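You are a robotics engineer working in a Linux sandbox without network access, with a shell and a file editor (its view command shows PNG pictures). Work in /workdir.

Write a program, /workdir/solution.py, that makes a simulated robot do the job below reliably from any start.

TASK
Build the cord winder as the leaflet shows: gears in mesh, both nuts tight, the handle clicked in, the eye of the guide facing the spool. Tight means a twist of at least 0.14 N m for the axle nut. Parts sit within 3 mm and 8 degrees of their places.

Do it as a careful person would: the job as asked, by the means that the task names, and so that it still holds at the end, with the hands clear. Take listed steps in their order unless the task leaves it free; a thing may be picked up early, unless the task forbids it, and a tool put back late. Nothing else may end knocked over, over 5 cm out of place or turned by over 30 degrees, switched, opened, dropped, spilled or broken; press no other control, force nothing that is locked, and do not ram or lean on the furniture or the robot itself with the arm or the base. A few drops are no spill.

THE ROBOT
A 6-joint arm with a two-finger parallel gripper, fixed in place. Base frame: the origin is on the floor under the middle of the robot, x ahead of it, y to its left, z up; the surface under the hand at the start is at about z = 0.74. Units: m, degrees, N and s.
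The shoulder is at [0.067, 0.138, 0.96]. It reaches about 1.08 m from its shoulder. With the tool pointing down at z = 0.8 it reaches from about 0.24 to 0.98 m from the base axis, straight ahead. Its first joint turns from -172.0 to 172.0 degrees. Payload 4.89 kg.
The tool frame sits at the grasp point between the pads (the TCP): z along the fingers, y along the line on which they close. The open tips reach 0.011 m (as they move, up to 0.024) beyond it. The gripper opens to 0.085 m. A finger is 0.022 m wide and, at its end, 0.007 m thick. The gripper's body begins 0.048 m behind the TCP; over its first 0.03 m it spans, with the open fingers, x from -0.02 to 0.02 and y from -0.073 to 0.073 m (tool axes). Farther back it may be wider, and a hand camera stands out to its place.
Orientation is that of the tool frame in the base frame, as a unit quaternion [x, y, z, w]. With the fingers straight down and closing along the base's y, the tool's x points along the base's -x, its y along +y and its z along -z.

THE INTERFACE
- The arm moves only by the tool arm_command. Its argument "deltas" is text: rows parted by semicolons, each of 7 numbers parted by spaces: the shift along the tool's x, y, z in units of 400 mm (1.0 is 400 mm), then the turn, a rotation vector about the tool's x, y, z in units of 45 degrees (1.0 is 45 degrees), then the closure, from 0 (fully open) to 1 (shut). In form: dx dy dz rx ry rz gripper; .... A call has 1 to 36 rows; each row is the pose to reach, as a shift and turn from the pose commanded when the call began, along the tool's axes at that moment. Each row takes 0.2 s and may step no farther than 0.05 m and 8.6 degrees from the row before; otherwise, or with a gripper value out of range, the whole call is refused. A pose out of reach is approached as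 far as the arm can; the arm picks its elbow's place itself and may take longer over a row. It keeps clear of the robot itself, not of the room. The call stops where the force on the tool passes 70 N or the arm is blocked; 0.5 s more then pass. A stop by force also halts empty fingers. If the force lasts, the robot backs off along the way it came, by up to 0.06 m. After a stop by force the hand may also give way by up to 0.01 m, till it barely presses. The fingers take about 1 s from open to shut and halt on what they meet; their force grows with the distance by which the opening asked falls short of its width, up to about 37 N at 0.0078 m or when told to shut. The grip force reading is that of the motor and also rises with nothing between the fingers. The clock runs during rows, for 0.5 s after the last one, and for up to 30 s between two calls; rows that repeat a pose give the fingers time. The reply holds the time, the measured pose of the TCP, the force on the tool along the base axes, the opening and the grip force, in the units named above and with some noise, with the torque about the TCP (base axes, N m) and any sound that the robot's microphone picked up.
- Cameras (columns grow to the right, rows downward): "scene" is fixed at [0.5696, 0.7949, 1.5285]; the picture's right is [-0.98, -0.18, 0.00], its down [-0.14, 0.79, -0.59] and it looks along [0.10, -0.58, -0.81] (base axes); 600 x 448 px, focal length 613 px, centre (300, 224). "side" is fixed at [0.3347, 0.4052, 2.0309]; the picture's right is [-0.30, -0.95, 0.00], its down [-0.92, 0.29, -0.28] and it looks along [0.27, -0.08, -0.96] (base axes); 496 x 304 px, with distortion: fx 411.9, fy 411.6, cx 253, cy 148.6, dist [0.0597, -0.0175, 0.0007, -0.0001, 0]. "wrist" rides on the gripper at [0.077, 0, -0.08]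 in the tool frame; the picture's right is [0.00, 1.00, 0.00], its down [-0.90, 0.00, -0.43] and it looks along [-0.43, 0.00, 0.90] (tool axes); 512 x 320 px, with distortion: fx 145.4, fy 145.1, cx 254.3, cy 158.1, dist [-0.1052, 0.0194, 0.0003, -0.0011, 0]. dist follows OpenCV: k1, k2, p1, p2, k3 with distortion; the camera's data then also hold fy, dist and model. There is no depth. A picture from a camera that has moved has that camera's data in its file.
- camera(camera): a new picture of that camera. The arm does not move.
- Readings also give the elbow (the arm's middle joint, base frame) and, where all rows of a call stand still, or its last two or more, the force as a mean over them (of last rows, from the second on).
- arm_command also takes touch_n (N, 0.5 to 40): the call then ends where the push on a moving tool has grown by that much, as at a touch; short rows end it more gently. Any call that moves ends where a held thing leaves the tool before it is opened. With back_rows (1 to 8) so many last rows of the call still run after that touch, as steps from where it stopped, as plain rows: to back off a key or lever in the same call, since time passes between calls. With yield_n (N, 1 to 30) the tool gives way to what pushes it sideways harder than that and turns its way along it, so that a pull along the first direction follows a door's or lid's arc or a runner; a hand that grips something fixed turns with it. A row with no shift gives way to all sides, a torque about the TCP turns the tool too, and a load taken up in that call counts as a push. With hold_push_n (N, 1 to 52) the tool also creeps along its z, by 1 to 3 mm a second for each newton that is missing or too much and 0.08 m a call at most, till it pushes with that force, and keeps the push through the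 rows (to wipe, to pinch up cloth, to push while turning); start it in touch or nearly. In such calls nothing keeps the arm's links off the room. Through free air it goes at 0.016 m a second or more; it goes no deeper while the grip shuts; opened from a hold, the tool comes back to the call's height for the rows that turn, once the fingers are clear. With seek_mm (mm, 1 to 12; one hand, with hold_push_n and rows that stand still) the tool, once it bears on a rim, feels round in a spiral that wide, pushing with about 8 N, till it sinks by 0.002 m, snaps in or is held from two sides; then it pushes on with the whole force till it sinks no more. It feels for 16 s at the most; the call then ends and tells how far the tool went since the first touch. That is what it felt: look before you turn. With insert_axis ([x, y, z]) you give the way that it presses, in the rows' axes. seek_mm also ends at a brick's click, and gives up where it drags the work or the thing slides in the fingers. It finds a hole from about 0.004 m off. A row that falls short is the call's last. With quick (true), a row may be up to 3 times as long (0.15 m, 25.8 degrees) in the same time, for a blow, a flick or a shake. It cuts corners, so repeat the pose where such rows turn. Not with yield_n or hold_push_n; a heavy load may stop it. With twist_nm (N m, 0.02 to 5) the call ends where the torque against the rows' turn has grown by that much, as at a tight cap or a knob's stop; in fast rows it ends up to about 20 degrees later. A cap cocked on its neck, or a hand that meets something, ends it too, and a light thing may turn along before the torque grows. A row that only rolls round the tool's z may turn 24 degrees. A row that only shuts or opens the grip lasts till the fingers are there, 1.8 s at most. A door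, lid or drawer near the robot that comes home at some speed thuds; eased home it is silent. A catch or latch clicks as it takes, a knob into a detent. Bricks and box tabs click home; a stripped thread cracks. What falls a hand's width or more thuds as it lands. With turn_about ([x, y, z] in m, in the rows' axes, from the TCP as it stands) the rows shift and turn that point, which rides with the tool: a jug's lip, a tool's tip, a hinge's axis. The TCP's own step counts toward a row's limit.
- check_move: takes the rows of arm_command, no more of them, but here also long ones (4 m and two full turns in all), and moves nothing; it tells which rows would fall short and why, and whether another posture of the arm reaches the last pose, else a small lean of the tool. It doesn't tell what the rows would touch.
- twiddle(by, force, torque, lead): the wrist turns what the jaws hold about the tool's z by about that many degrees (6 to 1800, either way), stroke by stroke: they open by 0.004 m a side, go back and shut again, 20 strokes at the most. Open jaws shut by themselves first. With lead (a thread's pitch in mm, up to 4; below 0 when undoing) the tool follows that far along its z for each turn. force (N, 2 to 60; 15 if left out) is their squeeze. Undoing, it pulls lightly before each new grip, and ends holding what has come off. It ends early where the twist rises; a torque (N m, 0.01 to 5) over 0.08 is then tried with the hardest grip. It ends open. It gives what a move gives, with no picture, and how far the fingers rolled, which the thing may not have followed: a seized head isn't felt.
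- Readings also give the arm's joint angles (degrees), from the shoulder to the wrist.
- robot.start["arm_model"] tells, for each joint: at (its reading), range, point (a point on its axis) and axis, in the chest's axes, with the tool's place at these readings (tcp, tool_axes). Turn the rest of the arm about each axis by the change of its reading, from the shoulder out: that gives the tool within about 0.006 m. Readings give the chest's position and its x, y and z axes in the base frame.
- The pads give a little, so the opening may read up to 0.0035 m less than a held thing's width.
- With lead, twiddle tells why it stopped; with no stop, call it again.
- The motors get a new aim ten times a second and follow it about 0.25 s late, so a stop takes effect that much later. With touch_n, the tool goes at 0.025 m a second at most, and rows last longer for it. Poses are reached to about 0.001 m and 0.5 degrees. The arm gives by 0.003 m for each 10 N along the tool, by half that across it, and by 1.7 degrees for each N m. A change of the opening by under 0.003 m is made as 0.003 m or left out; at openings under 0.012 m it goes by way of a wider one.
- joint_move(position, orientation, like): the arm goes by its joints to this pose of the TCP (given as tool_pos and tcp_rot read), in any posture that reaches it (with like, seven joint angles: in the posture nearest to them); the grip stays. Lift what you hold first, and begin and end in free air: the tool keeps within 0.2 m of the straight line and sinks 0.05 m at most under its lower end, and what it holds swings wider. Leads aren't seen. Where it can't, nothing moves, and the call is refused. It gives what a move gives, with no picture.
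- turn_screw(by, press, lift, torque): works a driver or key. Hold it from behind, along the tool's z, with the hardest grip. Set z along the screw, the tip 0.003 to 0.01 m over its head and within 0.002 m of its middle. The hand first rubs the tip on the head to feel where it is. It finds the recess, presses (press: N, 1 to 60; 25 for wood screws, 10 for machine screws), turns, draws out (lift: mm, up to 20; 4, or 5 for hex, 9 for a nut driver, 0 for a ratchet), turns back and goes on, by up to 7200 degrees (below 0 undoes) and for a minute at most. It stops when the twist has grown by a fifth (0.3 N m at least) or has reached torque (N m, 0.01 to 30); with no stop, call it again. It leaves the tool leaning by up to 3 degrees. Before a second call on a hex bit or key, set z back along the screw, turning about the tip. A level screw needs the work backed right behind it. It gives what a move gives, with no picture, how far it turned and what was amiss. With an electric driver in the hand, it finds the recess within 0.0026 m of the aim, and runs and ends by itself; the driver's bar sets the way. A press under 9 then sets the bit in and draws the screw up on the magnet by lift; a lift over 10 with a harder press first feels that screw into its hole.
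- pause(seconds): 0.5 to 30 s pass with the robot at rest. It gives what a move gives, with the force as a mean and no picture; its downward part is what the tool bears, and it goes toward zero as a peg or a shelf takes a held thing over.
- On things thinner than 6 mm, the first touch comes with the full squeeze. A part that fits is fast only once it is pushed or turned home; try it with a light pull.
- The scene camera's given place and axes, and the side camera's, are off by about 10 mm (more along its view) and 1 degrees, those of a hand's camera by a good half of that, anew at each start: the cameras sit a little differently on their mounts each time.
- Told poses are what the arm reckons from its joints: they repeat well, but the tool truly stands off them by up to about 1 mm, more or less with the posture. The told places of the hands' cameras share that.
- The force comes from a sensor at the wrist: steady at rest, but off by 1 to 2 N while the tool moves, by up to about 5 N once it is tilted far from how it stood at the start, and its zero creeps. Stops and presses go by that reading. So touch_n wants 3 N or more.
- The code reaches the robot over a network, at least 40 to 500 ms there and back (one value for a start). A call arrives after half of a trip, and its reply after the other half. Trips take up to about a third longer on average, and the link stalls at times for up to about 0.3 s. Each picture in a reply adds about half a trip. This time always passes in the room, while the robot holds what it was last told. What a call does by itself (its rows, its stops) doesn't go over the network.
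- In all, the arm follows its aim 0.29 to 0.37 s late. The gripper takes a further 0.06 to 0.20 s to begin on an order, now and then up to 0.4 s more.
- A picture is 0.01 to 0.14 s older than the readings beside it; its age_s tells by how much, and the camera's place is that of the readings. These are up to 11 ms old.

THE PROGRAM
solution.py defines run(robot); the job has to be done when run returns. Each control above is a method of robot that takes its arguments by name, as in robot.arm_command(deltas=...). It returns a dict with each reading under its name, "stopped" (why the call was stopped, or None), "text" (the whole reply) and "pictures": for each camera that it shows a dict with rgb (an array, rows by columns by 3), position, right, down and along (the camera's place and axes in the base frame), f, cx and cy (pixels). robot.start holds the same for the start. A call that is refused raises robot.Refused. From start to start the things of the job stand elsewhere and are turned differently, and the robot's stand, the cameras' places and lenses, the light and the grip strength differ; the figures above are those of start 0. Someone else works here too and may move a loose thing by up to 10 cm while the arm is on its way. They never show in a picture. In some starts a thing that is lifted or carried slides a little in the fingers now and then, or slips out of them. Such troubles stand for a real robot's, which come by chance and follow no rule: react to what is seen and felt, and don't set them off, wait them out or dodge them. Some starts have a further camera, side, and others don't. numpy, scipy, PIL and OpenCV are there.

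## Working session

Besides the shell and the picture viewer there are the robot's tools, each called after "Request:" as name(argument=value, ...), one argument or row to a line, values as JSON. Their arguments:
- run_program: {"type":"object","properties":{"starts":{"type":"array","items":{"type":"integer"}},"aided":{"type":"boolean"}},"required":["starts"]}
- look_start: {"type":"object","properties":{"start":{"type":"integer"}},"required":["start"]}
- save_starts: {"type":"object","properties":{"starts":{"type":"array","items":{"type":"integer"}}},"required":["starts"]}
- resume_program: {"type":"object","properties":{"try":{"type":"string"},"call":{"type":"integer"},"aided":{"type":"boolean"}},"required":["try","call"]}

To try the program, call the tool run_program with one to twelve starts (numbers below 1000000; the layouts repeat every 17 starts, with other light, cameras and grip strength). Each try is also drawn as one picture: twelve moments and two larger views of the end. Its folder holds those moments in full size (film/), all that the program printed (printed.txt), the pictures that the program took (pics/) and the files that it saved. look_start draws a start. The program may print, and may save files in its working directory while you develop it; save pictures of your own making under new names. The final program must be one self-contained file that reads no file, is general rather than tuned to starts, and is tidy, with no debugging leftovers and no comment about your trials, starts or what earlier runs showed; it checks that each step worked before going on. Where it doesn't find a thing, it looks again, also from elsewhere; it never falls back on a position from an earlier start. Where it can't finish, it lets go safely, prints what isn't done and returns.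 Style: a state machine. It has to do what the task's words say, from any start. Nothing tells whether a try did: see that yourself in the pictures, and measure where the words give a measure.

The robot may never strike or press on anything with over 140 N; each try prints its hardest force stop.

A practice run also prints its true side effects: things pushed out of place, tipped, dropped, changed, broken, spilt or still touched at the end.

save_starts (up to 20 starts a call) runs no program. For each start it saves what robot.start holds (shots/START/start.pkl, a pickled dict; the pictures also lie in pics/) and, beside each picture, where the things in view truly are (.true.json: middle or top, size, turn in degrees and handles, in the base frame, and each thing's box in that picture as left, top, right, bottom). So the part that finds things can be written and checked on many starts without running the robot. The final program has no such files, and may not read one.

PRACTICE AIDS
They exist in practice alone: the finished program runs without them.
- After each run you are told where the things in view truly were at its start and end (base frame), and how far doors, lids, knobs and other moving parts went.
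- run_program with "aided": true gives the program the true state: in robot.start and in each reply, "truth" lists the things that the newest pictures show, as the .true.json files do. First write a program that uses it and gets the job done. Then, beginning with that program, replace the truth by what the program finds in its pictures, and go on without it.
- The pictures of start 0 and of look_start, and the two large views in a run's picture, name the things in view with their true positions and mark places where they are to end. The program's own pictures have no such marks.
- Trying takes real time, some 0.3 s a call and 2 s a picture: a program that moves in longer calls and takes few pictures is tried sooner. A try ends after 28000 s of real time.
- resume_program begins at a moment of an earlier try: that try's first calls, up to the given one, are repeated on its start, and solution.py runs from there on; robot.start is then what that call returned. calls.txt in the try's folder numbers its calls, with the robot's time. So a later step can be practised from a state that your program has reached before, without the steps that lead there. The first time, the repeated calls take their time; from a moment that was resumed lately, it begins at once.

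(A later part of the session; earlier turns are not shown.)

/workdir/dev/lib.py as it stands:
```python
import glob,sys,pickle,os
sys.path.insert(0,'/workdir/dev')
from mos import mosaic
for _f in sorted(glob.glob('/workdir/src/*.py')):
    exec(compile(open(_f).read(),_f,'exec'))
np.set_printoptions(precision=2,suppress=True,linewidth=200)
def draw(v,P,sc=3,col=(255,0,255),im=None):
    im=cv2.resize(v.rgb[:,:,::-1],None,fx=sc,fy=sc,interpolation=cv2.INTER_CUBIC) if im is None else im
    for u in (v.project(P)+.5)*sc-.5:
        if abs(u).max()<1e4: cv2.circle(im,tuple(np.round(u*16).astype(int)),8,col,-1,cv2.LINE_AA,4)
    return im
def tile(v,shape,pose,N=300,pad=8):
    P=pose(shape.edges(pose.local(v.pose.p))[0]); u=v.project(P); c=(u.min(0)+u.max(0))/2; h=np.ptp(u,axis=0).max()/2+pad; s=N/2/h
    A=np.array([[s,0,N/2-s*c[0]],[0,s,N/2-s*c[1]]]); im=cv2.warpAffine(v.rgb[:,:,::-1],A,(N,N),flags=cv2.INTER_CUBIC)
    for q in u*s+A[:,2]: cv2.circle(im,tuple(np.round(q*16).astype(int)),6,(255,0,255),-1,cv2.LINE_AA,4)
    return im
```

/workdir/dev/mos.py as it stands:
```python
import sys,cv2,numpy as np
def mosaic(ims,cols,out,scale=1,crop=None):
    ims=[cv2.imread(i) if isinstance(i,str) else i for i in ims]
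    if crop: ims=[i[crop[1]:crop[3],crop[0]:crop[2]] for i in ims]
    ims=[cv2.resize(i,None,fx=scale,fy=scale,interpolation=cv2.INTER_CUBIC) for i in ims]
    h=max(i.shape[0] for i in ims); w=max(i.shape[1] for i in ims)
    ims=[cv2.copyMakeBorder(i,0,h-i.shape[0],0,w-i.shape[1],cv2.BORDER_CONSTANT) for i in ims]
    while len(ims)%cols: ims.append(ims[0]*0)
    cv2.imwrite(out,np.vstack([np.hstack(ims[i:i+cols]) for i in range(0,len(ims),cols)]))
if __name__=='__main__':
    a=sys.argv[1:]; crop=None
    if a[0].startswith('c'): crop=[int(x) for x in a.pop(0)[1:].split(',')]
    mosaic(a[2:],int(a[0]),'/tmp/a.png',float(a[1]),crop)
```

Request:
run_program(
  starts=[17,18,19,20,21,22,23,24,26,27,29,31],
  aided=true,
)

```text
start 17: the program ran to its end; ended at 255 s after 126 calls; force stops 0; side effects: none; picture: runs/007_start17/film.png
truly, at the start (base frame, m): large gear middle [0.738, 0.507, 0.763], turned 1.0 degrees; small gear middle [0.756, 0.281, 0.78], turned 14.0 degrees; cord spool middle [0.756, 0.205, 0.773], turned 84.0 degrees; cord guide middle [0.727, -0.02, 0.781], turned 0.0 degrees; axle nut middle [0.735, 0.355, 0.755], turned 134.0 degrees; axle nut middle [0.701, 0.087, 0.755], turned 119.0 degrees; crank handle middle [0.71, 0.398, 0.757], turned -142.0 degrees
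truly, at the end (base frame, m): large gear middle [0.738, 0.507, 0.763], turned 1.0 degrees; small gear middle [0.756, 0.281, 0.78], turned 14.0 degrees; cord spool middle [0.756, 0.205, 0.773], turned 84.0 degrees; cord guide middle [0.647, 0.159, 0.797], turned -90.0 degrees; axle nut middle [0.735, 0.355, 0.755], turned 134.0 degrees; axle nut middle [0.647, 0.298, 0.8], turned -99.0 degrees; crank handle middle [0.708, 0.398, 0.758], turned 179.0 degrees; winder base middle [0.647, 0.25, 0.794], turned -90.0 degrees; winder board middle [0.687, 0.25, 0.751], turned -90.0 degrees; winder leaflet middle [0.956, 0.307, 0.873], turned -103.0 degrees

start 18: the program ran to its end; ended at 94 s after 77 calls; force stops 0; side effects: none; picture: runs/007_start18/film.png
truly, at the start (base frame, m): large gear middle [0.783, 0.507, 0.763], turned -75.0 degrees; small gear middle [0.813, 0.252, 0.78], turned -106.0 degrees; cord spool middle [0.737, 0.11, 0.773], turned 60.0 degrees; cord guide middle [0.777, 0.03, 0.781], turned 0.0 degrees; axle nut middle [0.635, 0.523, 0.752], turned -163.0 degrees; axle nut middle [0.65, -0.02, 0.751], turned -86.0 degrees; crank handle middle [0.596, 0.592, 0.749], turned -12.0 degrees; winder base middle [0.697, 0.3, 0.794], turned -90.0 degrees; winder board middle [0.737, 0.3, 0.751], turned -90.0 degrees
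truly, at the end (base frame, m): large gear middle [0.783, 0.507, 0.763], turned -75.0 degrees; small gear middle [0.813, 0.252, 0.78], turned -106.0 degrees; cord spool middle [0.737, 0.11, 0.773], turned 60.0 degrees; cord guide middle [0.697, 0.208, 0.797], turned -90.0 degrees; axle nut middle [0.635, 0.523, 0.752], turned -163.0 degrees; axle nut middle [0.65, -0.02, 0.751], turned -86.0 degrees; crank handle middle [0.596, 0.592, 0.749], turned -12.0 degrees; winder base middle [0.697, 0.3, 0.794], turned -90.0 degrees; winder board middle [0.737, 0.3, 0.751], turned -90.0 degrees; winder leaflet middle [0.985, 0.193, 0.873], turned -90.0 degrees; folded yellow t-shirt middle [0.793, -0.167, 0.771], turned -89.0 degrees; folded yellow t-shirt middle [0.804, -0.174, 0.75], turned -91.0 degrees
truly, parts that move: brown carton right wall turns from 90 (shut) to 0 (open) degrees: 2 at the start, 2 to 2 on the way, 2 at the end; brown carton right top flap turns from 90 (shut) to 0 (open) degrees: -0 at the start, -0 to -0 on the way, -0 at the end; brown carton right bottom flap turns from 90 (shut) to 0 (open) degrees: -0 at the start, -0 to -0 on the way, -0 at the end; brown carton back wall turns from 90 (shut) to 0 (open) degrees: 178 at the start, 178 to 178 on the way, 178 at the end

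start 19: the program ran to its end; ended at 104 s after 78 calls; force stops 0; side effects: none; picture: runs/007_start19/film.png
truly, at the start (base frame, m): large gear middle [0.782, 0.466, 0.763], turned 84.0 degrees; small gear middle [0.647, 0.043, 0.78], turned -4.0 degrees; cord spool middle [0.811, 0.094, 0.773], turned 101.0 degrees; cord guide middle [0.777, -0.07, 0.781], turned 0.0 degrees; axle nut middle [0.667, 0.375, 0.755], turned -90.0 degrees; axle nut middle [0.829, -0.063, 0.755], turned 149.0 degrees; crank handle middle [0.65, 0.427, 0.757], turned 171.0 degrees
truly, at the end (base frame, m): large gear middle [0.782, 0.466, 0.763], turned 84.0 degrees; small gear middle [0.647, 0.043, 0.78], turned -4.0 degrees; cord spool middle [0.811, 0.094, 0.773], turned 101.0 degrees; cord guide middle [0.697, 0.108, 0.797], turned -90.0 degrees; axle nut middle [0.667, 0.375, 0.755], turned -90.0 degrees; axle nut middle [0.829, -0.063, 0.755], turned 149.0 degrees; crank handle middle [0.65, 0.426, 0.757], turned -111.0 degrees; winder base middle [0.697, 0.2, 0.794], turned -90.0 degrees; winder board middle [0.737, 0.2, 0.751], turned -90.0 degrees; winder leaflet middle [0.999, 0.184, 0.873], turned -86.0 degrees; folded yellow t-shirt middle [0.793, -0.267, 0.771], turned -89.0 degrees; folded yellow t-shirt middle [0.804, -0.274, 0.75], turned -91.0 degrees

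start 20: the program ran to its end; ended at 296 s after 127 calls; force stops 0; side effects: none; picture: runs/007_start20/film.png
truly, at the start (base frame, m): large gear middle [0.778, 0.555, 0.763], turned 10.0 degrees; small gear middle [0.654, 0.13, 0.78], turned -153.0 degrees; cord spool middle [0.794, 0.257, 0.773], turned -164.0 degrees; cord guide middle [0.777, 0.03, 0.781], turned 0.0 degrees; axle nut middle [0.82, 0.366, 0.755], turned 59.0 degrees; axle nut middle [0.704, 0.013, 0.755], turned -56.0 degrees; crank handle middle [0.611, 0.583, 0.749], turned 165.0 degrees; winder base middle [0.697, 0.3, 0.794], turned -90.0 degrees; winder board middle [0.737, 0.3, 0.751], turned -90.0 degrees; folded yellow t-shirt middle [0.793, -0.167, 0.771], turned -89.0 degrees; folded yellow t-shirt middle [0.804, -0.174, 0.75], turned -91.0 degrees
truly, at the end (base frame, m): large gear middle [0.778, 0.555, 0.763], turned 10.0 degrees; small gear middle [0.654, 0.13, 0.78], turned -153.0 degrees; cord spool middle [0.794, 0.257, 0.773], turned -164.0 degrees; cord guide middle [0.697, 0.208, 0.797], turned -90.0 degrees; axle nut middle [0.697, 0.348, 0.8], turned -161.0 degrees; axle nut middle [0.704, 0.013, 0.755], turned -56.0 degrees; crank handle middle [0.611, 0.583, 0.749], turned 165.0 degrees; winder base middle [0.697, 0.3, 0.794], turned -90.0 degrees; winder board middle [0.737, 0.3, 0.751], turned -90.0 degrees; winder leaflet middle [1.002, 0.318, 0.873], turned -96.0 degrees
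truly, parts that move: brown carton right wall turns from 90 (shut) to 0 (open) degrees: 2 at the start, 2 to 2 on the way, 2 at the end; brown carton right bottom flap turns from 90 (shut) to 0 (open) degrees: -0 at the start, -0 to -0 on the way, -0 at the end

start 21: the program ran to its end; ended at 301 s after 127 calls; force stops 0; side effects: none; picture: runs/007_start21/film.png
truly, at the start (base frame, m): large gear middle [0.717, 0.405, 0.763], turned -60.0 degrees; small gear middle [0.604, -0.001, 0.78], turned -47.0 degrees; cord spool middle [0.756, 0.009, 0.773], turned -109.0 degrees; cord guide middle [0.727, -0.07, 0.781], turned 0.0 degrees; axle nut middle [0.762, 0.127, 0.755], turned -112.0 degrees; axle nut middle [0.728, -0.115, 0.753], turned 81.0 degrees; crank handle middle [0.825, 0.306, 0.748], turned -165.0 degrees; winder base middle [0.647, 0.2, 0.794], turned -90.0 degrees; winder board middle [0.687, 0.2, 0.751], turned -90.0 degrees
truly, at the end (base frame, m): large gear middle [0.717, 0.405, 0.763], turned -60.0 degrees; small gear middle [0.604, -0.001, 0.78], turned -47.0 degrees; cord spool middle [0.756, 0.009, 0.773], turned -109.0 degrees; cord guide middle [0.647, 0.109, 0.797], turned -90.0 degrees; axle nut middle [0.647, 0.248, 0.8], turned 78.0 degrees; axle nut middle [0.728, -0.116, 0.752], turned 81.0 degrees; crank handle middle [0.825, 0.306, 0.748], turned -165.0 degrees; winder base middle [0.647, 0.2, 0.794], turned -90.0 degrees; winder board middle [0.687, 0.2, 0.751], turned -90.0 degrees; winder leaflet middle [0.934, 0.292, 0.873], turned -94.0 degrees

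start 22: the program ran to its end; ended at 166 s after 94 calls; force stops 0; side effects: wn base is still touched; picture: runs/007_start22/film.png
truly, at the start (base frame, m): large gear middle [0.817, 0.355, 0.763], turned -60.0 degrees; small gear middle [0.844, 0.003, 0.78], turned -90.0 degrees; cord spool middle [0.852, 0.096, 0.773], turned -53.0 degrees; cord guide middle [0.827, -0.12, 0.781], turned 0.0 degrees; axle nut middle [0.867, 0.181, 0.755], turned -79.0 degrees; axle nut middle [0.725, -0.149, 0.755], turned 46.0 degrees; crank handle middle [0.685, 0.526, 0.749], turned 98.0 degrees
truly, at the end (base frame, m): large gear middle [0.817, 0.355, 0.763], turned -60.0 degrees; small gear middle [0.844, 0.003, 0.78], turned -90.0 degrees; cord spool middle [0.852, 0.096, 0.773], turned -53.0 degrees; cord guide middle [0.748, 0.057, 0.797], turned -90.0 degrees; axle nut middle [0.861, 0.185, 0.755], turned -78.0 degrees; axle nut middle [0.725, -0.149, 0.755], turned 46.0 degrees; crank handle middle [0.685, 0.526, 0.749], turned 98.0 degrees; winder base middle [0.747, 0.15, 0.794], turned -90.0 degrees; winder board middle [0.787, 0.15, 0.751], turned -90.0 degrees; winder leaflet middle [1.047, 0.224, 0.873], turned -98.0 degrees
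truly, parts that move: brown carton right top flap turns from 90 (shut) to 0 (open) degrees: -0 at the start, -0 to -0 on the way, -0 at the end; brown carton right wall turns from 90 (shut) to 0 (open) degrees: 2 at the start, 2 to 2 on the way, 2 at the end; brown carton right bottom flap turns from 90 (shut) to 0 (open) degrees: -0 at the start, -0 to -0 on the way, -0 at the end; brown carton back top flap turns from 90 (shut) to 0 (open) degrees: 0 at the start, 0 to 0 on the way, 0 at the end; brown carton back wall turns from 90 (shut) to 0 (open) degrees: 178 at the start, 178 to 178 on the way, 178 at the end; brown carton back bottom flap turns from 90 (shut) to 0 (open) degrees: 0 at the start, 0 to 0 on the way, 0 at the end

start 23: the program ran to its end; ended at 293 s after 125 calls; force stops 0; side effects: none; picture: runs/007_start23/film.png
truly, at the start (base frame, m): large gear middle [0.733, 0.607, 0.763], turned -149.0 degrees; small gear middle [0.657, 0.113, 0.78], turned -143.0 degrees; cord spool middle [0.747, 0.164, 0.773], turned -160.0 degrees; cord guide middle [0.727, 0.03, 0.781], turned 0.0 degrees; axle nut middle [0.772, 0.293, 0.755], turned -16.0 degrees; axle nut middle [0.77, 0.078, 0.755], turned 131.0 degrees; crank handle middle [0.719, 0.324, 0.757], turned -178.0 degrees; winder base middle [0.647, 0.3, 0.794], turned -90.0 degrees; winder board middle [0.687, 0.3, 0.751], turned -90.0 degrees
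truly, at the end (base frame, m): large gear middle [0.733, 0.607, 0.763], turned -149.0 degrees; small gear middle [0.657, 0.113, 0.78], turned -143.0 degrees; cord spool middle [0.747, 0.164, 0.773], turned -160.0 degrees; cord guide middle [0.647, 0.208, 0.797], turned -90.0 degrees; axle nut middle [0.647, 0.348, 0.8], turned 125.0 degrees; axle nut middle [0.77, 0.078, 0.755], turned 131.0 degrees; crank handle middle [0.718, 0.322, 0.757], turned -104.0 degrees; winder base middle [0.647, 0.3, 0.794], turned -90.0 degrees; winder board middle [0.687, 0.3, 0.751], turned -90.0 degrees; winder leaflet middle [0.953, 0.389, 0.873], turned -89.0 degrees
truly, parts that move: brown carton back top flap turns from 90 (shut) to 0 (open) degrees: 0 at the start, 0 to 0 on the way, 0 at the end; brown carton right wall turns from 90 (shut) to 0 (open) degrees: 2 at the start, 2 to 2 on the way, 2 at the end

start 24: the program ran to its end; ended at 284 s after 125 calls; force stops 0; side effects: none; picture: runs/007_start24/film.png
truly, at the start (base frame, m): large gear middle [0.801, 0.499, 0.763], turned -165.0 degrees; small gear middle [0.874, 0.208, 0.78], turned 94.0 degrees; cord spool middle [0.71, 0.007, 0.773], turned -44.0 degrees; cord guide middle [0.827, 0.03, 0.781], turned 0.0 degrees; axle nut middle [0.879, 0.286, 0.755], turned -40.0 degrees; axle nut middle [0.693, 0.131, 0.755], turned -171.0 degrees; crank handle middle [0.816, 0.299, 0.757], turned 127.0 degrees; folded yellow t-shirt middle [0.843, -0.167, 0.771], turned -89.0 degrees; folded yellow t-shirt middle [0.854, -0.174, 0.75], turned -91.0 degrees
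truly, at the end (base frame, m): large gear middle [0.801, 0.499, 0.763], turned -165.0 degrees; small gear middle [0.874, 0.208, 0.78], turned 95.0 degrees; cord spool middle [0.71, 0.007, 0.773], turned -44.0 degrees; cord guide middle [0.746, 0.208, 0.797], turned -90.0 degrees; axle nut middle [0.746, 0.348, 0.8], turned -43.0 degrees; axle nut middle [0.693, 0.131, 0.755], turned -171.0 degrees; crank handle middle [0.814, 0.3, 0.758], turned 163.0 degrees; winder base middle [0.746, 0.3, 0.794], turned -90.0 degrees; winder board middle [0.787, 0.3, 0.751], turned -90.0 degrees; winder leaflet middle [1.046, 0.361, 0.873], turned -98.0 degrees

start 26: the program ran to its end; ended at 333 s after 125 calls; force stops 0; side effects: none; picture: runs/007_start26/film.png
truly, at the start (base frame, m): large gear middle [0.756, 0.532, 0.763], turned -69.0 degrees; small gear middle [0.639, -0.075, 0.777], turned -98.0 degrees; cord spool middle [0.826, 0.191, 0.773], turned 171.0 degrees; cord guide middle [0.777, -0.02, 0.781], turned 0.0 degrees; axle nut middle [0.742, 0.408, 0.755], turned -116.0 degrees; axle nut middle [0.83, 0.043, 0.755], turned 67.0 degrees; crank handle middle [0.616, 0.476, 0.748], turned -169.0 degrees; winder base middle [0.697, 0.25, 0.794], turned -90.0 degrees
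truly, at the end (base frame, m): large gear middle [0.756, 0.532, 0.763], turned -69.0 degrees; small gear middle [0.639, -0.076, 0.777], turned -98.0 degrees; cord spool middle [0.826, 0.191, 0.773], turned 171.0 degrees; cord guide middle [0.698, 0.158, 0.797], turned -90.0 degrees; axle nut middle [0.697, 0.298, 0.8], turned 107.0 degrees; axle nut middle [0.83, 0.043, 0.755], turned 67.0 degrees; crank handle middle [0.616, 0.476, 0.748], turned -169.0 degrees; winder base middle [0.697, 0.25, 0.794], turned -90.0 degrees; winder board middle [0.737, 0.25, 0.751], turned -90.0 degrees; winder leaflet middle [1.003, 0.334, 0.873], turned -81.0 degrees

start 27: the program ran to its end; ended at 278 s after 126 calls; force stops 0; side effects: none; picture: runs/007_start27/film.png
truly, at the start (base frame, m): large gear middle [0.813, 0.545, 0.763], turned 11.0 degrees; small gear middle [0.701, 0.07, 0.78], turned 139.0 degrees; cord spool middle [0.751, -0.051, 0.773], turned -124.0 degrees; cord guide middle [0.827, -0.02, 0.781], turned 0.0 degrees; axle nut middle [0.893, 0.314, 0.751], turned -4.0 degrees; axle nut middle [0.829, 0.169, 0.755], turned -9.0 degrees; crank handle middle [0.868, 0.268, 0.757], turned 155.0 degrees; winder base middle [0.747, 0.25, 0.794], turned -90.0 degrees; winder board middle [0.787, 0.25, 0.751], turned -90.0 degrees
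truly, at the end (base frame, m): large gear middle [0.813, 0.545, 0.763], turned 11.0 degrees; small gear middle [0.701, 0.07, 0.78], turned 139.0 degrees; cord spool middle [0.751, -0.051, 0.773], turned -124.0 degrees; cord guide middle [0.748, 0.157, 0.797], turned -90.0 degrees; axle nut middle [0.893, 0.314, 0.751], turned -4.0 degrees; axle nut middle [0.747, 0.298, 0.8], turned -153.0 degrees; crank handle middle [0.867, 0.269, 0.758], turned 141.0 degrees; winder base middle [0.747, 0.25, 0.794], turned -90.0 degrees; winder board middle [0.787, 0.25, 0.751], turned -90.0 degrees; winder leaflet middle [1.036, 0.361, 0.873], turned -92.0 degrees
truly, parts that move: brown carton right top flap turns from 90 (shut) to 0 (open) degrees: -0 at the start, -0 to -0 on the way, -0 at the end

start 29: the program ran to its end; ended at 321 s after 125 calls; force stops 0; side effects: none; picture: runs/007_start29/film.png
truly, at the start (base frame, m): large gear middle [0.776, 0.487, 0.763], turned -126.0 degrees; small gear middle [0.81, 0.157, 0.78], turned 135.0 degrees; cord spool middle [0.829, -0.065, 0.773], turned -8.0 degrees; cord guide middle [0.777, -0.07, 0.781], turned 0.0 degrees; axle nut middle [0.636, 0.436, 0.752], turned -170.0 degrees; axle nut middle [0.72, -0.042, 0.755], turned 61.0 degrees; crank handle middle [0.825, 0.27, 0.757], turned -146.0 degrees
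truly, at the end (base frame, m): large gear middle [0.776, 0.487, 0.763], turned -126.0 degrees; small gear middle [0.81, 0.157, 0.78], turned 135.0 degrees; cord spool middle [0.842, -0.065, 0.771], turned -10.0 degrees; cord guide middle [0.697, 0.108, 0.797], turned -89.0 degrees; axle nut middle [0.636, 0.436, 0.752], turned -169.0 degrees; axle nut middle [0.697, 0.248, 0.8], turned -159.0 degrees; crank handle middle [0.826, 0.27, 0.757], turned -146.0 degrees; winder base middle [0.697, 0.2, 0.794], turned -90.0 degrees; winder board middle [0.737, 0.2, 0.751], turned -90.0 degrees; winder leaflet middle [0.995, 0.279, 0.873], turned -91.0 degrees
truly, parts that move: brown carton right top flap turns from 90 (shut) to 0 (open) degrees: -0 at the start, -0 to -0 on the way, -0 at the end

start 31: the program ran to its end; ended at 278 s after 125 calls; force stops 0; side effects: none; picture: runs/007_start31/film.png
truly, at the start (base frame, m): large gear middle [0.843, 0.395, 0.763], turned 99.0 degrees; small gear middle [0.68, 0.006, 0.778], turned -111.0 degrees; cord spool middle [0.792, 0.025, 0.773], turned -23.0 degrees; cord guide middle [0.827, -0.07, 0.781], turned 0.0 degrees; axle nut middle [0.857, 0.288, 0.755], turned 74.0 degrees; axle nut middle [0.759, -0.114, 0.753], turned -60.0 degrees; crank handle middle [0.727, 0.475, 0.774], turned -90.0 degrees; winder base middle [0.747, 0.2, 0.794], turned -90.0 degrees; winder board middle [0.787, 0.2, 0.751], turned -90.0 degrees
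truly, at the end (base frame, m): large gear middle [0.843, 0.395, 0.763], turned 99.0 degrees; small gear middle [0.68, 0.006, 0.778], turned -111.0 degrees; cord spool middle [0.792, 0.025, 0.773], turned -23.0 degrees; cord guide middle [0.747, 0.108, 0.797], turned -90.0 degrees; axle nut middle [0.747, 0.248, 0.8], turned -145.0 degrees; axle nut middle [0.759, -0.115, 0.753], turned -62.0 degrees; crank handle middle [0.727, 0.475, 0.774], turned -90.0 degrees; winder base middle [0.747, 0.2, 0.794], turned -90.0 degrees; winder board middle [0.787, 0.2, 0.751], turned -90.0 degrees; winder leaflet middle [1.048, 0.17, 0.873], turned -86.0 degrees
truly, parts that move: brown carton right top flap turns from 90 (shut) to 0 (open) degrees: -0 at the start, -0 to -0 on the way, -0 at the end; brown carton right wall turns from 90 (shut) to 0 (open) degrees: 2 at the start, 2 to 2 on the way, 2 at the end
```

```bash
cd /workdir; cat runs/007_start17/out.txt | cut -c1-190; for s in 18 19 20 21 22 23 24 26 27 29 31; do echo == $s; grep -E "^off|insert|seek|twiddle|tight|None t|sound" runs/007_start$s/out.txt | sed 's/F \[.*\] Tz//; s/the twist at the wrist rose to the torque asked for/TQ/; s/rel.*//' | cut -c1-200; done
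```

```text
off [-0.3  1.3  0. ]
    pre [0.727, -0.02, 0.781] 0.0 0 rel [ -0.4   0.  -69.2]
grip t 73.2 [727.1 -20.  797.1] F [0.3, 1.0, 0.6] Tz 0.02 w 0.0119 31.0 | None | []
    held [0.727, -0.02, 0.781] 0.0 1 rel [ -0.1   0.  -16.1]
    held [0.726, -0.02, 0.834] 0.0 0 rel [ -0.9  -0.3 -15.9]
    held [0.646, 0.159, 0.819] -90.0 1 rel [ -0.5  -0.3 -16. ]
insert t 82.7 [647.1 158.8 813.2] F [1.6, -1.0, 0.9] Tz 0.02 w 0.0119 30.6 | TOUCH | []
    in [0.646, 0.159, 0.797] -90.0 0 rel [ -1.1   0.2 -16.2]
push t 85.5 [647.3 158.8 813.1] F [-2.7, -3.2, 24.0] Tz 0.02 w 0.0119 31.0 | None | []
    in [0.647, 0.159, 0.797] -90.0 0 rel [ -0.3   0.2 -16.1]
    done [0.647, 0.159, 0.797] -90.0 0 rel [  0.7   0.  -65.4]
    pre [0.701, 0.087, 0.755] 119.0 0 rel [  0.2  -0.4 -69. ]
grip t 96.7 [700.6  87.7 772.7] F [-0.1, 0.9, 4.7] Tz 0.0 w 0.0261 31.0 | None | []
    held [0.702, 0.087, 0.829] 119.0 0 rel [  0.8   0.  -18.3]
    held [0.645, 0.3, 0.817] -101.0 0 rel [ -1.3   0.6 -18.3]
insert t 106.0 [646.  299.3 829.7] F [0.4, 0.5, 1.0] Tz 0.02 w 0.0261 31.4 | TOUCH | []
seek t 109.5 [647.5 298.2 823.8] F [0.9, 0.7, 0.8] Tz 0.03 w 0.0261 31.4 | stopped in row 3: it sank and bears again, or is held from two sides; the commanded pose is now the measured one | 
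    in [0.647, 0.298, 0.806] -102.0 0 rel [ -0.5  -0.2 -17.8]
stroke t 112.8 [647.8 299.  823. ] F [-1.2, 1.6, -2.3] Tz 0.03 w 0.0261 30.7 | None | []
stroke t 121.6 [647.5 298.4 822.7] F [0.7, 1.3, 1.0] Tz 0.01 w 0.0261 0.2 | None | []
stroke t 130.4 [647.2 298.2 822. ] F [0.2, 0.1, 0.0] Tz 0.01 w 0.0261 0.5 | None | []
stroke t 139.6 [647.5 298.4 821.1] F [-1.6, 1.8, -0.3] Tz 0.03 w 0.0261 2.8 | None | []
stroke t 148.6 [647.4 298.4 820.7] F [0.6, 0.7, -0.3] Tz 0.02 w 0.0261 0.4 | None | []
stroke t 157.9 [648.  298.7 819.5] F [-0.3, 0.8, -0.2] Tz 0.02 w 0.0261 0.1 | None | []
stroke t 167.1 [647.1 298.2 818.1] F [-2.5, 1.7, -2.7] Tz 0.03 w 0.0261 2.4 | None | []
    run [0.647, 0.298, 0.803] -110.0 0 rel [ -0.6   0.  -16. ]
twiddle 0.2 t 216.0 [647.6 298.5 817.3] F [0.0, 0.4, 0.3] Tz 0.02 w 0.0383 0.1 | None | ['fingers rolled: 720.0', 'strokes: 5']
    tight [0.647, 0.298, 0.801] -112.0 0 rel [ -0.6  -0.5 -16.3]
twiddle 1.0 t 254.5 [647.3 299.  816.8] F [0.1, -0.4, 0.0] Tz 0.0 w 0.0389 0.1 | it turns too hard, or the strokes slip, at about 0.38 N m | ['fingers rolled: 340.0', 'strokes: 5']
    tight [0.647, 0.298, 0.8] -99.0 0 rel [ -0.3  -1.  -16.8]
== 18
off [-0.3 -0.7  0. ]
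insert t 87.1 [697.3 207.6 812.4]  0.01 w 0.012 43.4 | TOUCH | []
== 19
off [-1.2  1.6  0. ]
insert t 88.1 [696.5 108.8 827.2]  0.02 w 0.0119 32.6 | TOUCH | []
seek t 96.7 [697.5 109.  813. ]  0.01 w 0.0119 32.8 | stopped in row 3: it sank and bears again, or is held from two sides; the commanded pose is now the measured one | ['the tool went since the first
== 20
off [0.8 0.2 0. ]
insert t 78.1 [697.7 208.3 828.6]  0.01 w 0.012 42.1 | TOUCH | []
seek t 82.7 [696.8 208.6 812.3]  -0.01 w 0.012 42.2 | stopped in row 3: it sank and bears again, or is held from two sides; the commanded pose is now the measured one | ['the tool went since the first
insert t 106.7 [696.9 348.3 828.3]  0.0 w 0.026 41.9 | TOUCH | []
seek t 110.8 [696.5 348.5 823.5]  0.01 w 0.026 42.3 | stopped in row 3: it sank and bears again, or is held from two sides; the commanded pose is now the measured one | ['the tool went since the first
twiddle 0.2 t 220.3 [696.9 348.2 817.7]  -0.02 w 0.0388 0.1 | None | ['fingers rolled: 720.0', 'strokes: 5']
    tight [0.697, 0.348, 0.801] 18.0 0 
twiddle 0.6 t 295.6 [696.7 348.3 817.3]  -0.03 w 0.0388 0.0 | None | ['fingers rolled: 686.0', 'strokes: 8']
    tight [0.697, 0.348, 0.8] -161.0 0 
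== 21
off [-2.1  2.2  0. ]
insert t 96.4 [644.4 109.9 828.9]  0.02 w 0.0121 41.1 | TOUCH | []
seek t 102.9 [647.1 108.6 812.9]  0.01 w 0.0121 41.7 | stopped in row 3: it sank and bears again, or is held from two sides; the commanded pose is now the measured one | ['the tool went since the firs
insert t 130.5 [645.1 250.2 829.8]  0.0 w 0.0256 41.5 | TOUCH | []
seek t 136.0 [646.5 248.3 823.8]  -0.01 w 0.0252 41.7 | stopped in row 3: it sank and bears again, or is held from two sides; the commanded pose is now the measured one | ['the tool went since the fir
twiddle 0.2 t 247.4 [646.6 248.1 816.6]  0.0 w 0.0383 0.1 | None | ['fingers rolled: 720.0', 'strokes: 5']
    tight [0.647, 0.248, 0.802] 78.0 0 
twiddle 1.0 t 300.4 [646.1 248.4 815.1]  0.0 w 0.0383 0.1 | None | ['fingers rolled: 720.0', 'strokes: 6']
    tight [0.647, 0.248, 0.8] 78.0 0 
== 22
off [ 0.5 -3.   0. ]
insert t 106.2 [747.8  54.7 831.6]  0.0 w 0.0119 34.5 | TOUCH | []
seek t 113.1 [747.3  57.8 815.7]  0.02 w 0.0119 34.7 | stopped in row 3: it sank and bears again, or is held from two sides; the commanded pose is now the measured one | ['the tool went since the firs
None t 136.5 [866.4 181.4 842.1]  -0.01 w 0.0 19.3 | stopped in row 2: the held thing left the tool; the commanded pose is now the measured one | []
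insert t 147.3 [747.6 195.3 830.2]  0.02 w 0.0 19.0 | TOUCH | []
seek t 165.0 [750.1 191.7 829.8]  -0.03 w 0.0 18.9 | None | ['the tool went since the first touch: [0.0025, -0.0037, 0.0]']
== 23
off [ 0.5 -0.6  0. ]
insert t 95.0 [646.9 207.5 812.7]  0.01 w 0.012 42.7 | TOUCH | []
insert t 122.2 [647.3 347.8 823.8]  0.01 w 0.0252 43.0 | TOUCH | []
twiddle 0.2 t 235.7 [647.2 348.1 816.2]  0.02 w 0.0379 0.0 | None | ['fingers rolled: 720.0', 'strokes: 5']
    tight [0.647, 0.348, 0.801] 123.0 0 
twiddle 0.6 t 292.6 [647.7 347.4 813. ]  0.01 w 0.0379 0.2 | None | ['fingers rolled: 720.0', 'strokes: 6']
    tight [0.647, 0.348, 0.8] 125.0 0 
== 24
off [-1.2 -0.5  0. ]
insert t 90.5 [746.4 207.8 812.7]  0.02 w 0.012 39.5 | TOUCH | []
insert t 116.8 [746.9 347.9 827.4]  -0.02 w 0.0252 39.9 | TOUCH | []
twiddle 0.2 t 228.4 [745.7 348.2 820. ]  0.01 w 0.0388 0.0 | None | ['fingers rolled: 720.0', 'strokes: 5']
    tight [0.746, 0.348, 0.802] -42.0 0 
twiddle 0.6 t 283.1 [746.6 348.3 818.5]  0.02 w 0.0388 0.0 | None | ['fingers rolled: 720.0', 'strokes: 6']
    tight [0.746, 0.348, 0.8] -43.0 0 
== 26
off [-0. -0.  0.]
insert t 104.8 [696.5 157.4 816. ]  0.01 w 0.012 42.0 | TOUCH | []
insert t 136.1 [696.3 298.1 826.8]  0.01 w 0.0256 41.4 | TOUCH | []
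twiddle 0.2 t 255.9 [696.5 298.1 819.9]  -0.01 w 0.0388 0.1 | None | ['fingers rolled: 720.0', 'strokes: 5']
    tight [0.697, 0.298, 0.802] 50.0 0 
twiddle 1.0 t 332.2 [696.2 298.4 817.9]  0.0 w 0.0388 0.1 | None | ['fingers rolled: 720.0', 'strokes: 8']
    tight [0.697, 0.298, 0.8] 107.0 0 
== 27
off [ 0.3 -1.3  0. ]
insert t 84.5 [746.9 157.4 826.9]  0.0 w 0.012 44.8 | TOUCH | []
seek t 93.0 [745.2 157.1 812.8]  0.0 w 0.012 44.5 | stopped in row 3: it sank and bears again, or is held from two sides; the commanded pose is now the measured one | ['the tool went since the first t
insert t 118.3 [747.  297.3 824.6]  0.0 w 0.0252 44.8 | TOUCH | []
twiddle 0.2 t 228.9 [746.5 297.4 817.3]  0.02 w 0.0384 0.0 | None | ['fingers rolled: 720.0', 'strokes: 5']
    tight [0.747, 0.298, 0.801] -91.0 0 
twiddle 0.3 t 277.4 [746.6 297.7 816.9]  0.0 w 0.0388 0.0 | TQ | ['fingers rolled: 412.0', 'strokes: 6']
    tight [0.747, 0.298, 0.8] -153.0 0 
== 29
off [0.8 0.2 0. ]
insert t 94.1 [697.6 108.  840.3]  0.0 w 0.004 34.6 | TOUCH | []
seek t 111.7 [695.8 107.4 838.8]  -0.02 w 0.004 34.2 | None | ['the tool went since the first touch: [-0.0019, -0.0005, -0.0014]']
insert t 139.4 [696.8 247.5 823. ]  0.02 w 0.026 37.9 | TOUCH | []
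twiddle 0.2 t 256.8 [696.9 247.8 817. ]  -0.01 w 0.0388 0.0 | None | ['fingers rolled: 720.0', 'strokes: 5']
    tight [0.697, 0.248, 0.801] -45.0 0 
twiddle 0.6 t 320.5 [696.7 248.1 816.6]  0.0 w 0.0388 0.1 | None | ['fingers rolled: 542.0', 'strokes: 7']
    tight [0.697, 0.248, 0.8] -159.0 0 
== 31
off [-0.  0.  0.]
insert t 88.4 [746.8 107.9 813.1]  0.01 w 0.012 33.3 | TOUCH | []
insert t 114.1 [746.3 248.1 823.7]  -0.01 w 0.0252 32.5 | TOUCH | []
twiddle 0.2 t 223.3 [746.7 248.1 817.1]  -0.01 w 0.0384 0.0 | None | ['fingers rolled: 720.0', 'strokes: 5']
    tight [0.747, 0.248, 0.801] -54.0 0 
twiddle 0.6 t 277.3 [746.8 248.5 815.5]  0.01 w 0.038 0.1 | it turns too hard, or the strokes slip, at about 0.48 N m | ['fingers rolled: 599.0', 'strokes: 6']
    tight [0.747, 0.248, 0.8] -145.0 0 
```

```bash
cd /workdir && for s in 22 24 26 29; do echo == $s; grep -E "held|grip|None t| in " runs/007_start$s/out.txt | cut -c1-130; done; grep -h stroke runs/007_start21/out.txt | cut -c1-110|head -3; cd dev; python3 -c "
from lib import *
T=[]
for s in (17,18,19,20,21,22,23,24,26,27,29,31):
    L=pickle.load(open(f'../runs/007_start{s}/log.pkl','rb'))
    T.append(L[1+s%3][1]['rgb'][:,:,::-1])
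mosaic(T,3,'/tmp/a.png',1.2,(0,0,512,230))"
```

```text
== 22
grip t 94.9 [ 827.3 -119.8  797.3] F [-0.9, -0.5, 0.9] Tz 0.01 w 0.0119 34.4 | None | []
    held [0.827, -0.12, 0.781] 0.0 0 rel [ -0.3  -0.2 -16.3]
    held [0.827, -0.12, 0.834] 0.0 0 rel [ -0.1  -0.1 -16.1]
    held [0.748, 0.054, 0.816] -90.0 0 rel [  0.2  -1.1 -19. ]
seek t 113.1 [747.3  57.8 815.7] F [-0.1, -0.5, 0.5] Tz 0.02 w 0.0119 34.7 | stopped in row 3: it sank and bears again, or is held
    in [0.748, 0.057, 0.797] -90.0 0 rel [  0.7  -0.8 -18.7]
    in [0.748, 0.057, 0.797] -90.0 0 rel [  0.8  -0.9 -18.7]
grip t 134.9 [869.6 176.8 785. ] F [-3.8, -10.8, 26.3] Tz 0.06 w 0.0 24.8 | None | []
None t 136.5 [866.4 181.4 842.1] F [-0.2, -0.8, 0.2] Tz -0.01 w 0.0 19.3 | stopped in row 2: the held thing left the tool; the com
    held [0.861, 0.185, 0.755] -78.0 0 rel [ -5.4   3.6 -87.1]
    held [0.861, 0.185, 0.755] -78.0 0 rel [113.7 -10.3 -81.2]
    in [0.861, 0.185, 0.755] -78.0 0 rel [110.9  -6.7 -74.8]
== 24
grip t 80.0 [827.3  29.9 796.8] F [0.9, -0.2, 0.2] Tz 0.02 w 0.012 40.0 | None | []
    held [0.827, 0.03, 0.781] 0.0 1 rel [ -0.3   0.1 -15.8]
    held [0.827, 0.03, 0.834] 0.0 1 rel [  0.1  -0.3 -15.7]
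    held [0.745, 0.207, 0.819] -90.0 0 rel [ -0.7  -0.1 -16. ]
    in [0.746, 0.207, 0.797] -90.0 0 rel [ -0.4  -0.8 -15.7]
    in [0.747, 0.208, 0.797] -90.0 0 rel [  0.5   0.2 -15.6]
grip t 106.4 [878.8 284.7 773. ] F [-1.0, -2.8, 6.1] Tz 0.04 w 0.0252 39.8 | None | []
    held [0.879, 0.286, 0.828] -42.0 0 rel [ -0.2  -0.3 -18.2]
    held [0.746, 0.348, 0.817] 98.0 0 rel [  0.    0.  -17.8]
    in [0.746, 0.348, 0.81] 98.0 0 rel [ -0.9   0.1 -17.4]
== 26
grip t 92.7 [776.7 -19.4 797.2] F [-0.1, -0.3, 0.6] Tz 0.02 w 0.012 42.2 | None | []
    held [0.777, -0.02, 0.781] 0.0 0 rel [  0.3  -0.6 -16.2]
    held [0.778, -0.021, 0.834] 0.0 1 rel [  0.5  -0.9 -16.2]
    held [0.697, 0.157, 0.816] -90.0 0 rel [  0.8  -0.3 -18.9]
    in [0.697, 0.157, 0.797] -90.0 0 rel [  0.5  -0.4 -19. ]
    in [0.697, 0.158, 0.797] -90.0 0 rel [  0.1   0.5 -18.9]
grip t 124.1 [741.9 407.3 771.6] F [0.7, 0.1, 2.1] Tz 0.02 w 0.026 41.9 | None | []
    held [0.743, 0.408, 0.831] -116.0 0 rel [  0.5   0.3 -16.9]
    held [0.699, 0.297, 0.818] 27.0 1 rel [  1.6  -1.1 -16.7]
    in [0.698, 0.298, 0.811] 27.0 0 rel [  1.7  -0.1 -15.8]
== 29
grip t 84.5 [777.4 -70.7 798.8] F [0.4, -0.6, 6.1] Tz 0.01 w 0.0372 23.8 | None | []
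    held [0.773, -0.07, 0.781] 0.0 10 rel [ -4.4   0.7 -17.8]
    held [0.777, -0.069, 0.805] 0.0 0 rel [  0.3   1.1 -42.6]
    held [0.697, 0.108, 0.797] -90.0 0 rel [ -0.3   0.  -43.3]
    in [0.696, 0.108, 0.797] -89.0 2 rel [  0.2   0.6 -41.8]
    in [0.697, 0.108, 0.797] -89.0 0 rel [ -0.1   0.6 -41.5]
grip t 128.0 [720.2 -41.8 771.9] F [-0.7, 0.3, 6.5] Tz 0.0 w 0.026 37.4 | None | []
    held [0.72, -0.042, 0.829] 61.0 0 rel [  0.3  -0.1 -16.7]
    held [0.698, 0.248, 0.818] -159.0 0 rel [  0.6   0.  -16.8]
    in [0.697, 0.248, 0.806] -159.0 0 rel [  0.2   0.5 -17. ]
stroke t 140.1 [646.6 247.9 823.1] F [-0.2, 0.4, -2.8] Tz 0.02 w 0.0252 42.2 | None | []
stroke t 150.0 [647.2 248.3 822.5] F [0.8, 0.2, 0.3] Tz -0.01 w 0.0256 0.4 | None | []
stroke t 159.4 [647.1 248.  821.8] F [0.4, 0.9, 0.3] Tz 0.01 w 0.0259 1.1 | None | []
```

View /tmp/a.png

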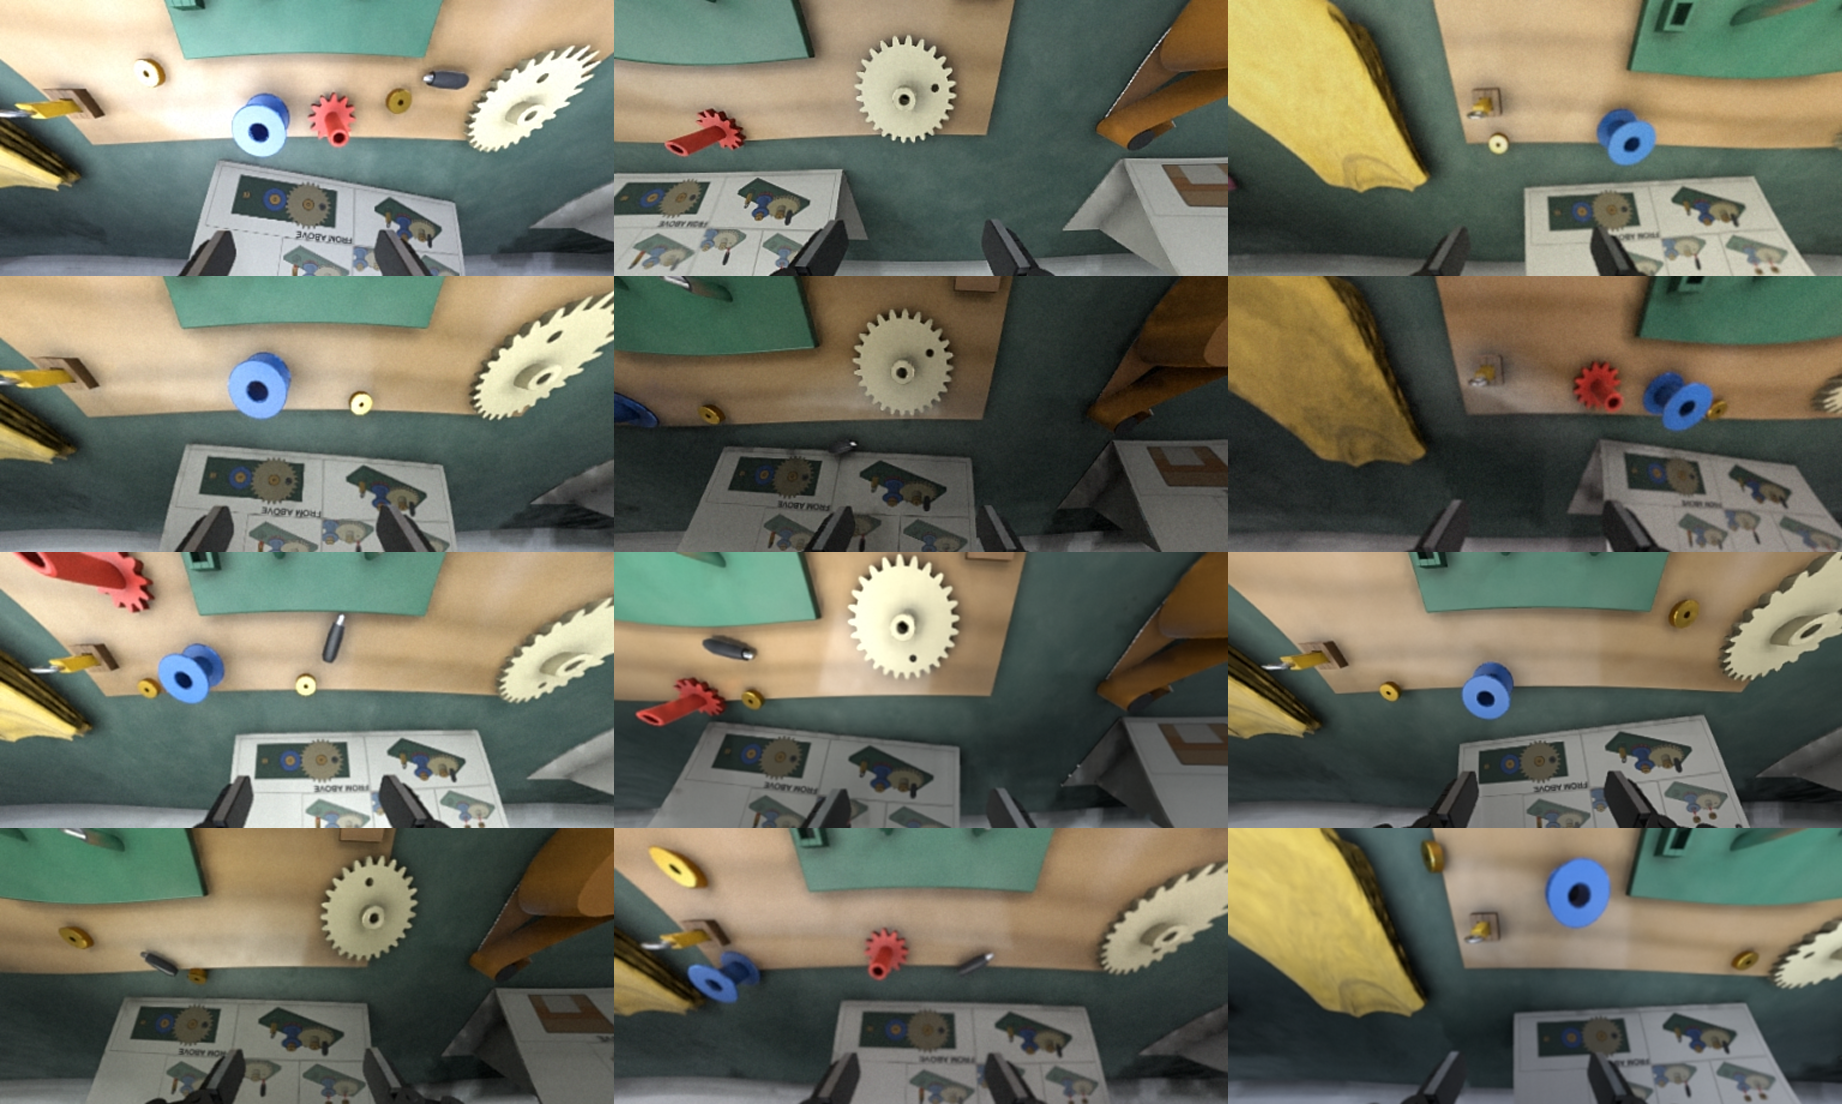

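```bash
cd /workdir && grep -B3 -A1 "t 134.9" runs/007_start22/out.txt | cut -c1-130; sed -n 76,88p runs/007_start22/calls.txt; cd dev; python3 -c "
from lib import *
T=[];H=[]
for s in (17,18,19,20,21,22,23,24,26,27,29,31):
    L=pickle.load(open(f'../runs/007_start{s}/log.pkl','rb'))
    T+=[l[1]['rgb'][:,:,::-1] for l in L if l[0]=='close axle nut'][::2]
    H+=[l[1]['rgb'][:,:,::-1] for l in L if l[0]=='close crank handle'][::2]
    if s==22:
        E=[l[1]['rgb'][:,:,::-1] for l in L if l[0] in ('pre','held')][-3:]
        for l in L[-4:]: print(l[0],l[2]['joint angles'],l[2]['tool_pos'],l[2]['gripper_width'])
mosaic(T+H+E,8,'/tmp/a.png',2.3,(206,115,306,205))"
```

```text
    in [0.748, 0.057, 0.797] -90.0 0 rel [  0.8  -0.9 -18.7]
    done [0.748, 0.057, 0.797] -90.0 0 rel [  0.6  -1.  -66.7]
    pre [0.867, 0.181, 0.755] -79.0 0 rel [  0.2   0.1 -69. ]
grip t 134.9 [869.6 176.8 785. ] F [-3.8, -10.8, 26.3] Tz 0.06 w 0.0 24.8 | None | []
None t 136.5 [866.4 181.4 842.1] F [-0.2, -0.8, 0.2] Tz -0.01 w 0.0 19.3 | stopped in row 2: the held thing left the tool; the com
76 121.3 s arm_command
77 121.7 s camera
78 122.3 s camera
79 123.9 s arm_command
80 126.8 s arm_command
81 129.2 s arm_command
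82 129.6 s camera
83 131.2 s arm_command
84 132.8 s arm_command
85 134.9 s arm_command
86 136.5 s arm_command
87 136.9 s camera
88 138.4 s arm_command
pre [3.3, 55.2, 0.0, 55.1, 110.2, 89.9, 3.3] [0.8668, 0.1809, 0.824] 0.0389
held [3.3, 54.2, 0.0, 54.3, 108.3, 89.7, 3.2] [0.8664, 0.1814, 0.8421] 0.0
held [5.0, 39.6, 0.0, 82.7, 122.1, 90.0, -134.7] [0.7473, 0.1953, 0.8362] 0.0
in [4.7, 40.2, 0.0, 82.8, 123.1, 89.8, -135.1] [0.7501, 0.1917, 0.8298] 0.0
```

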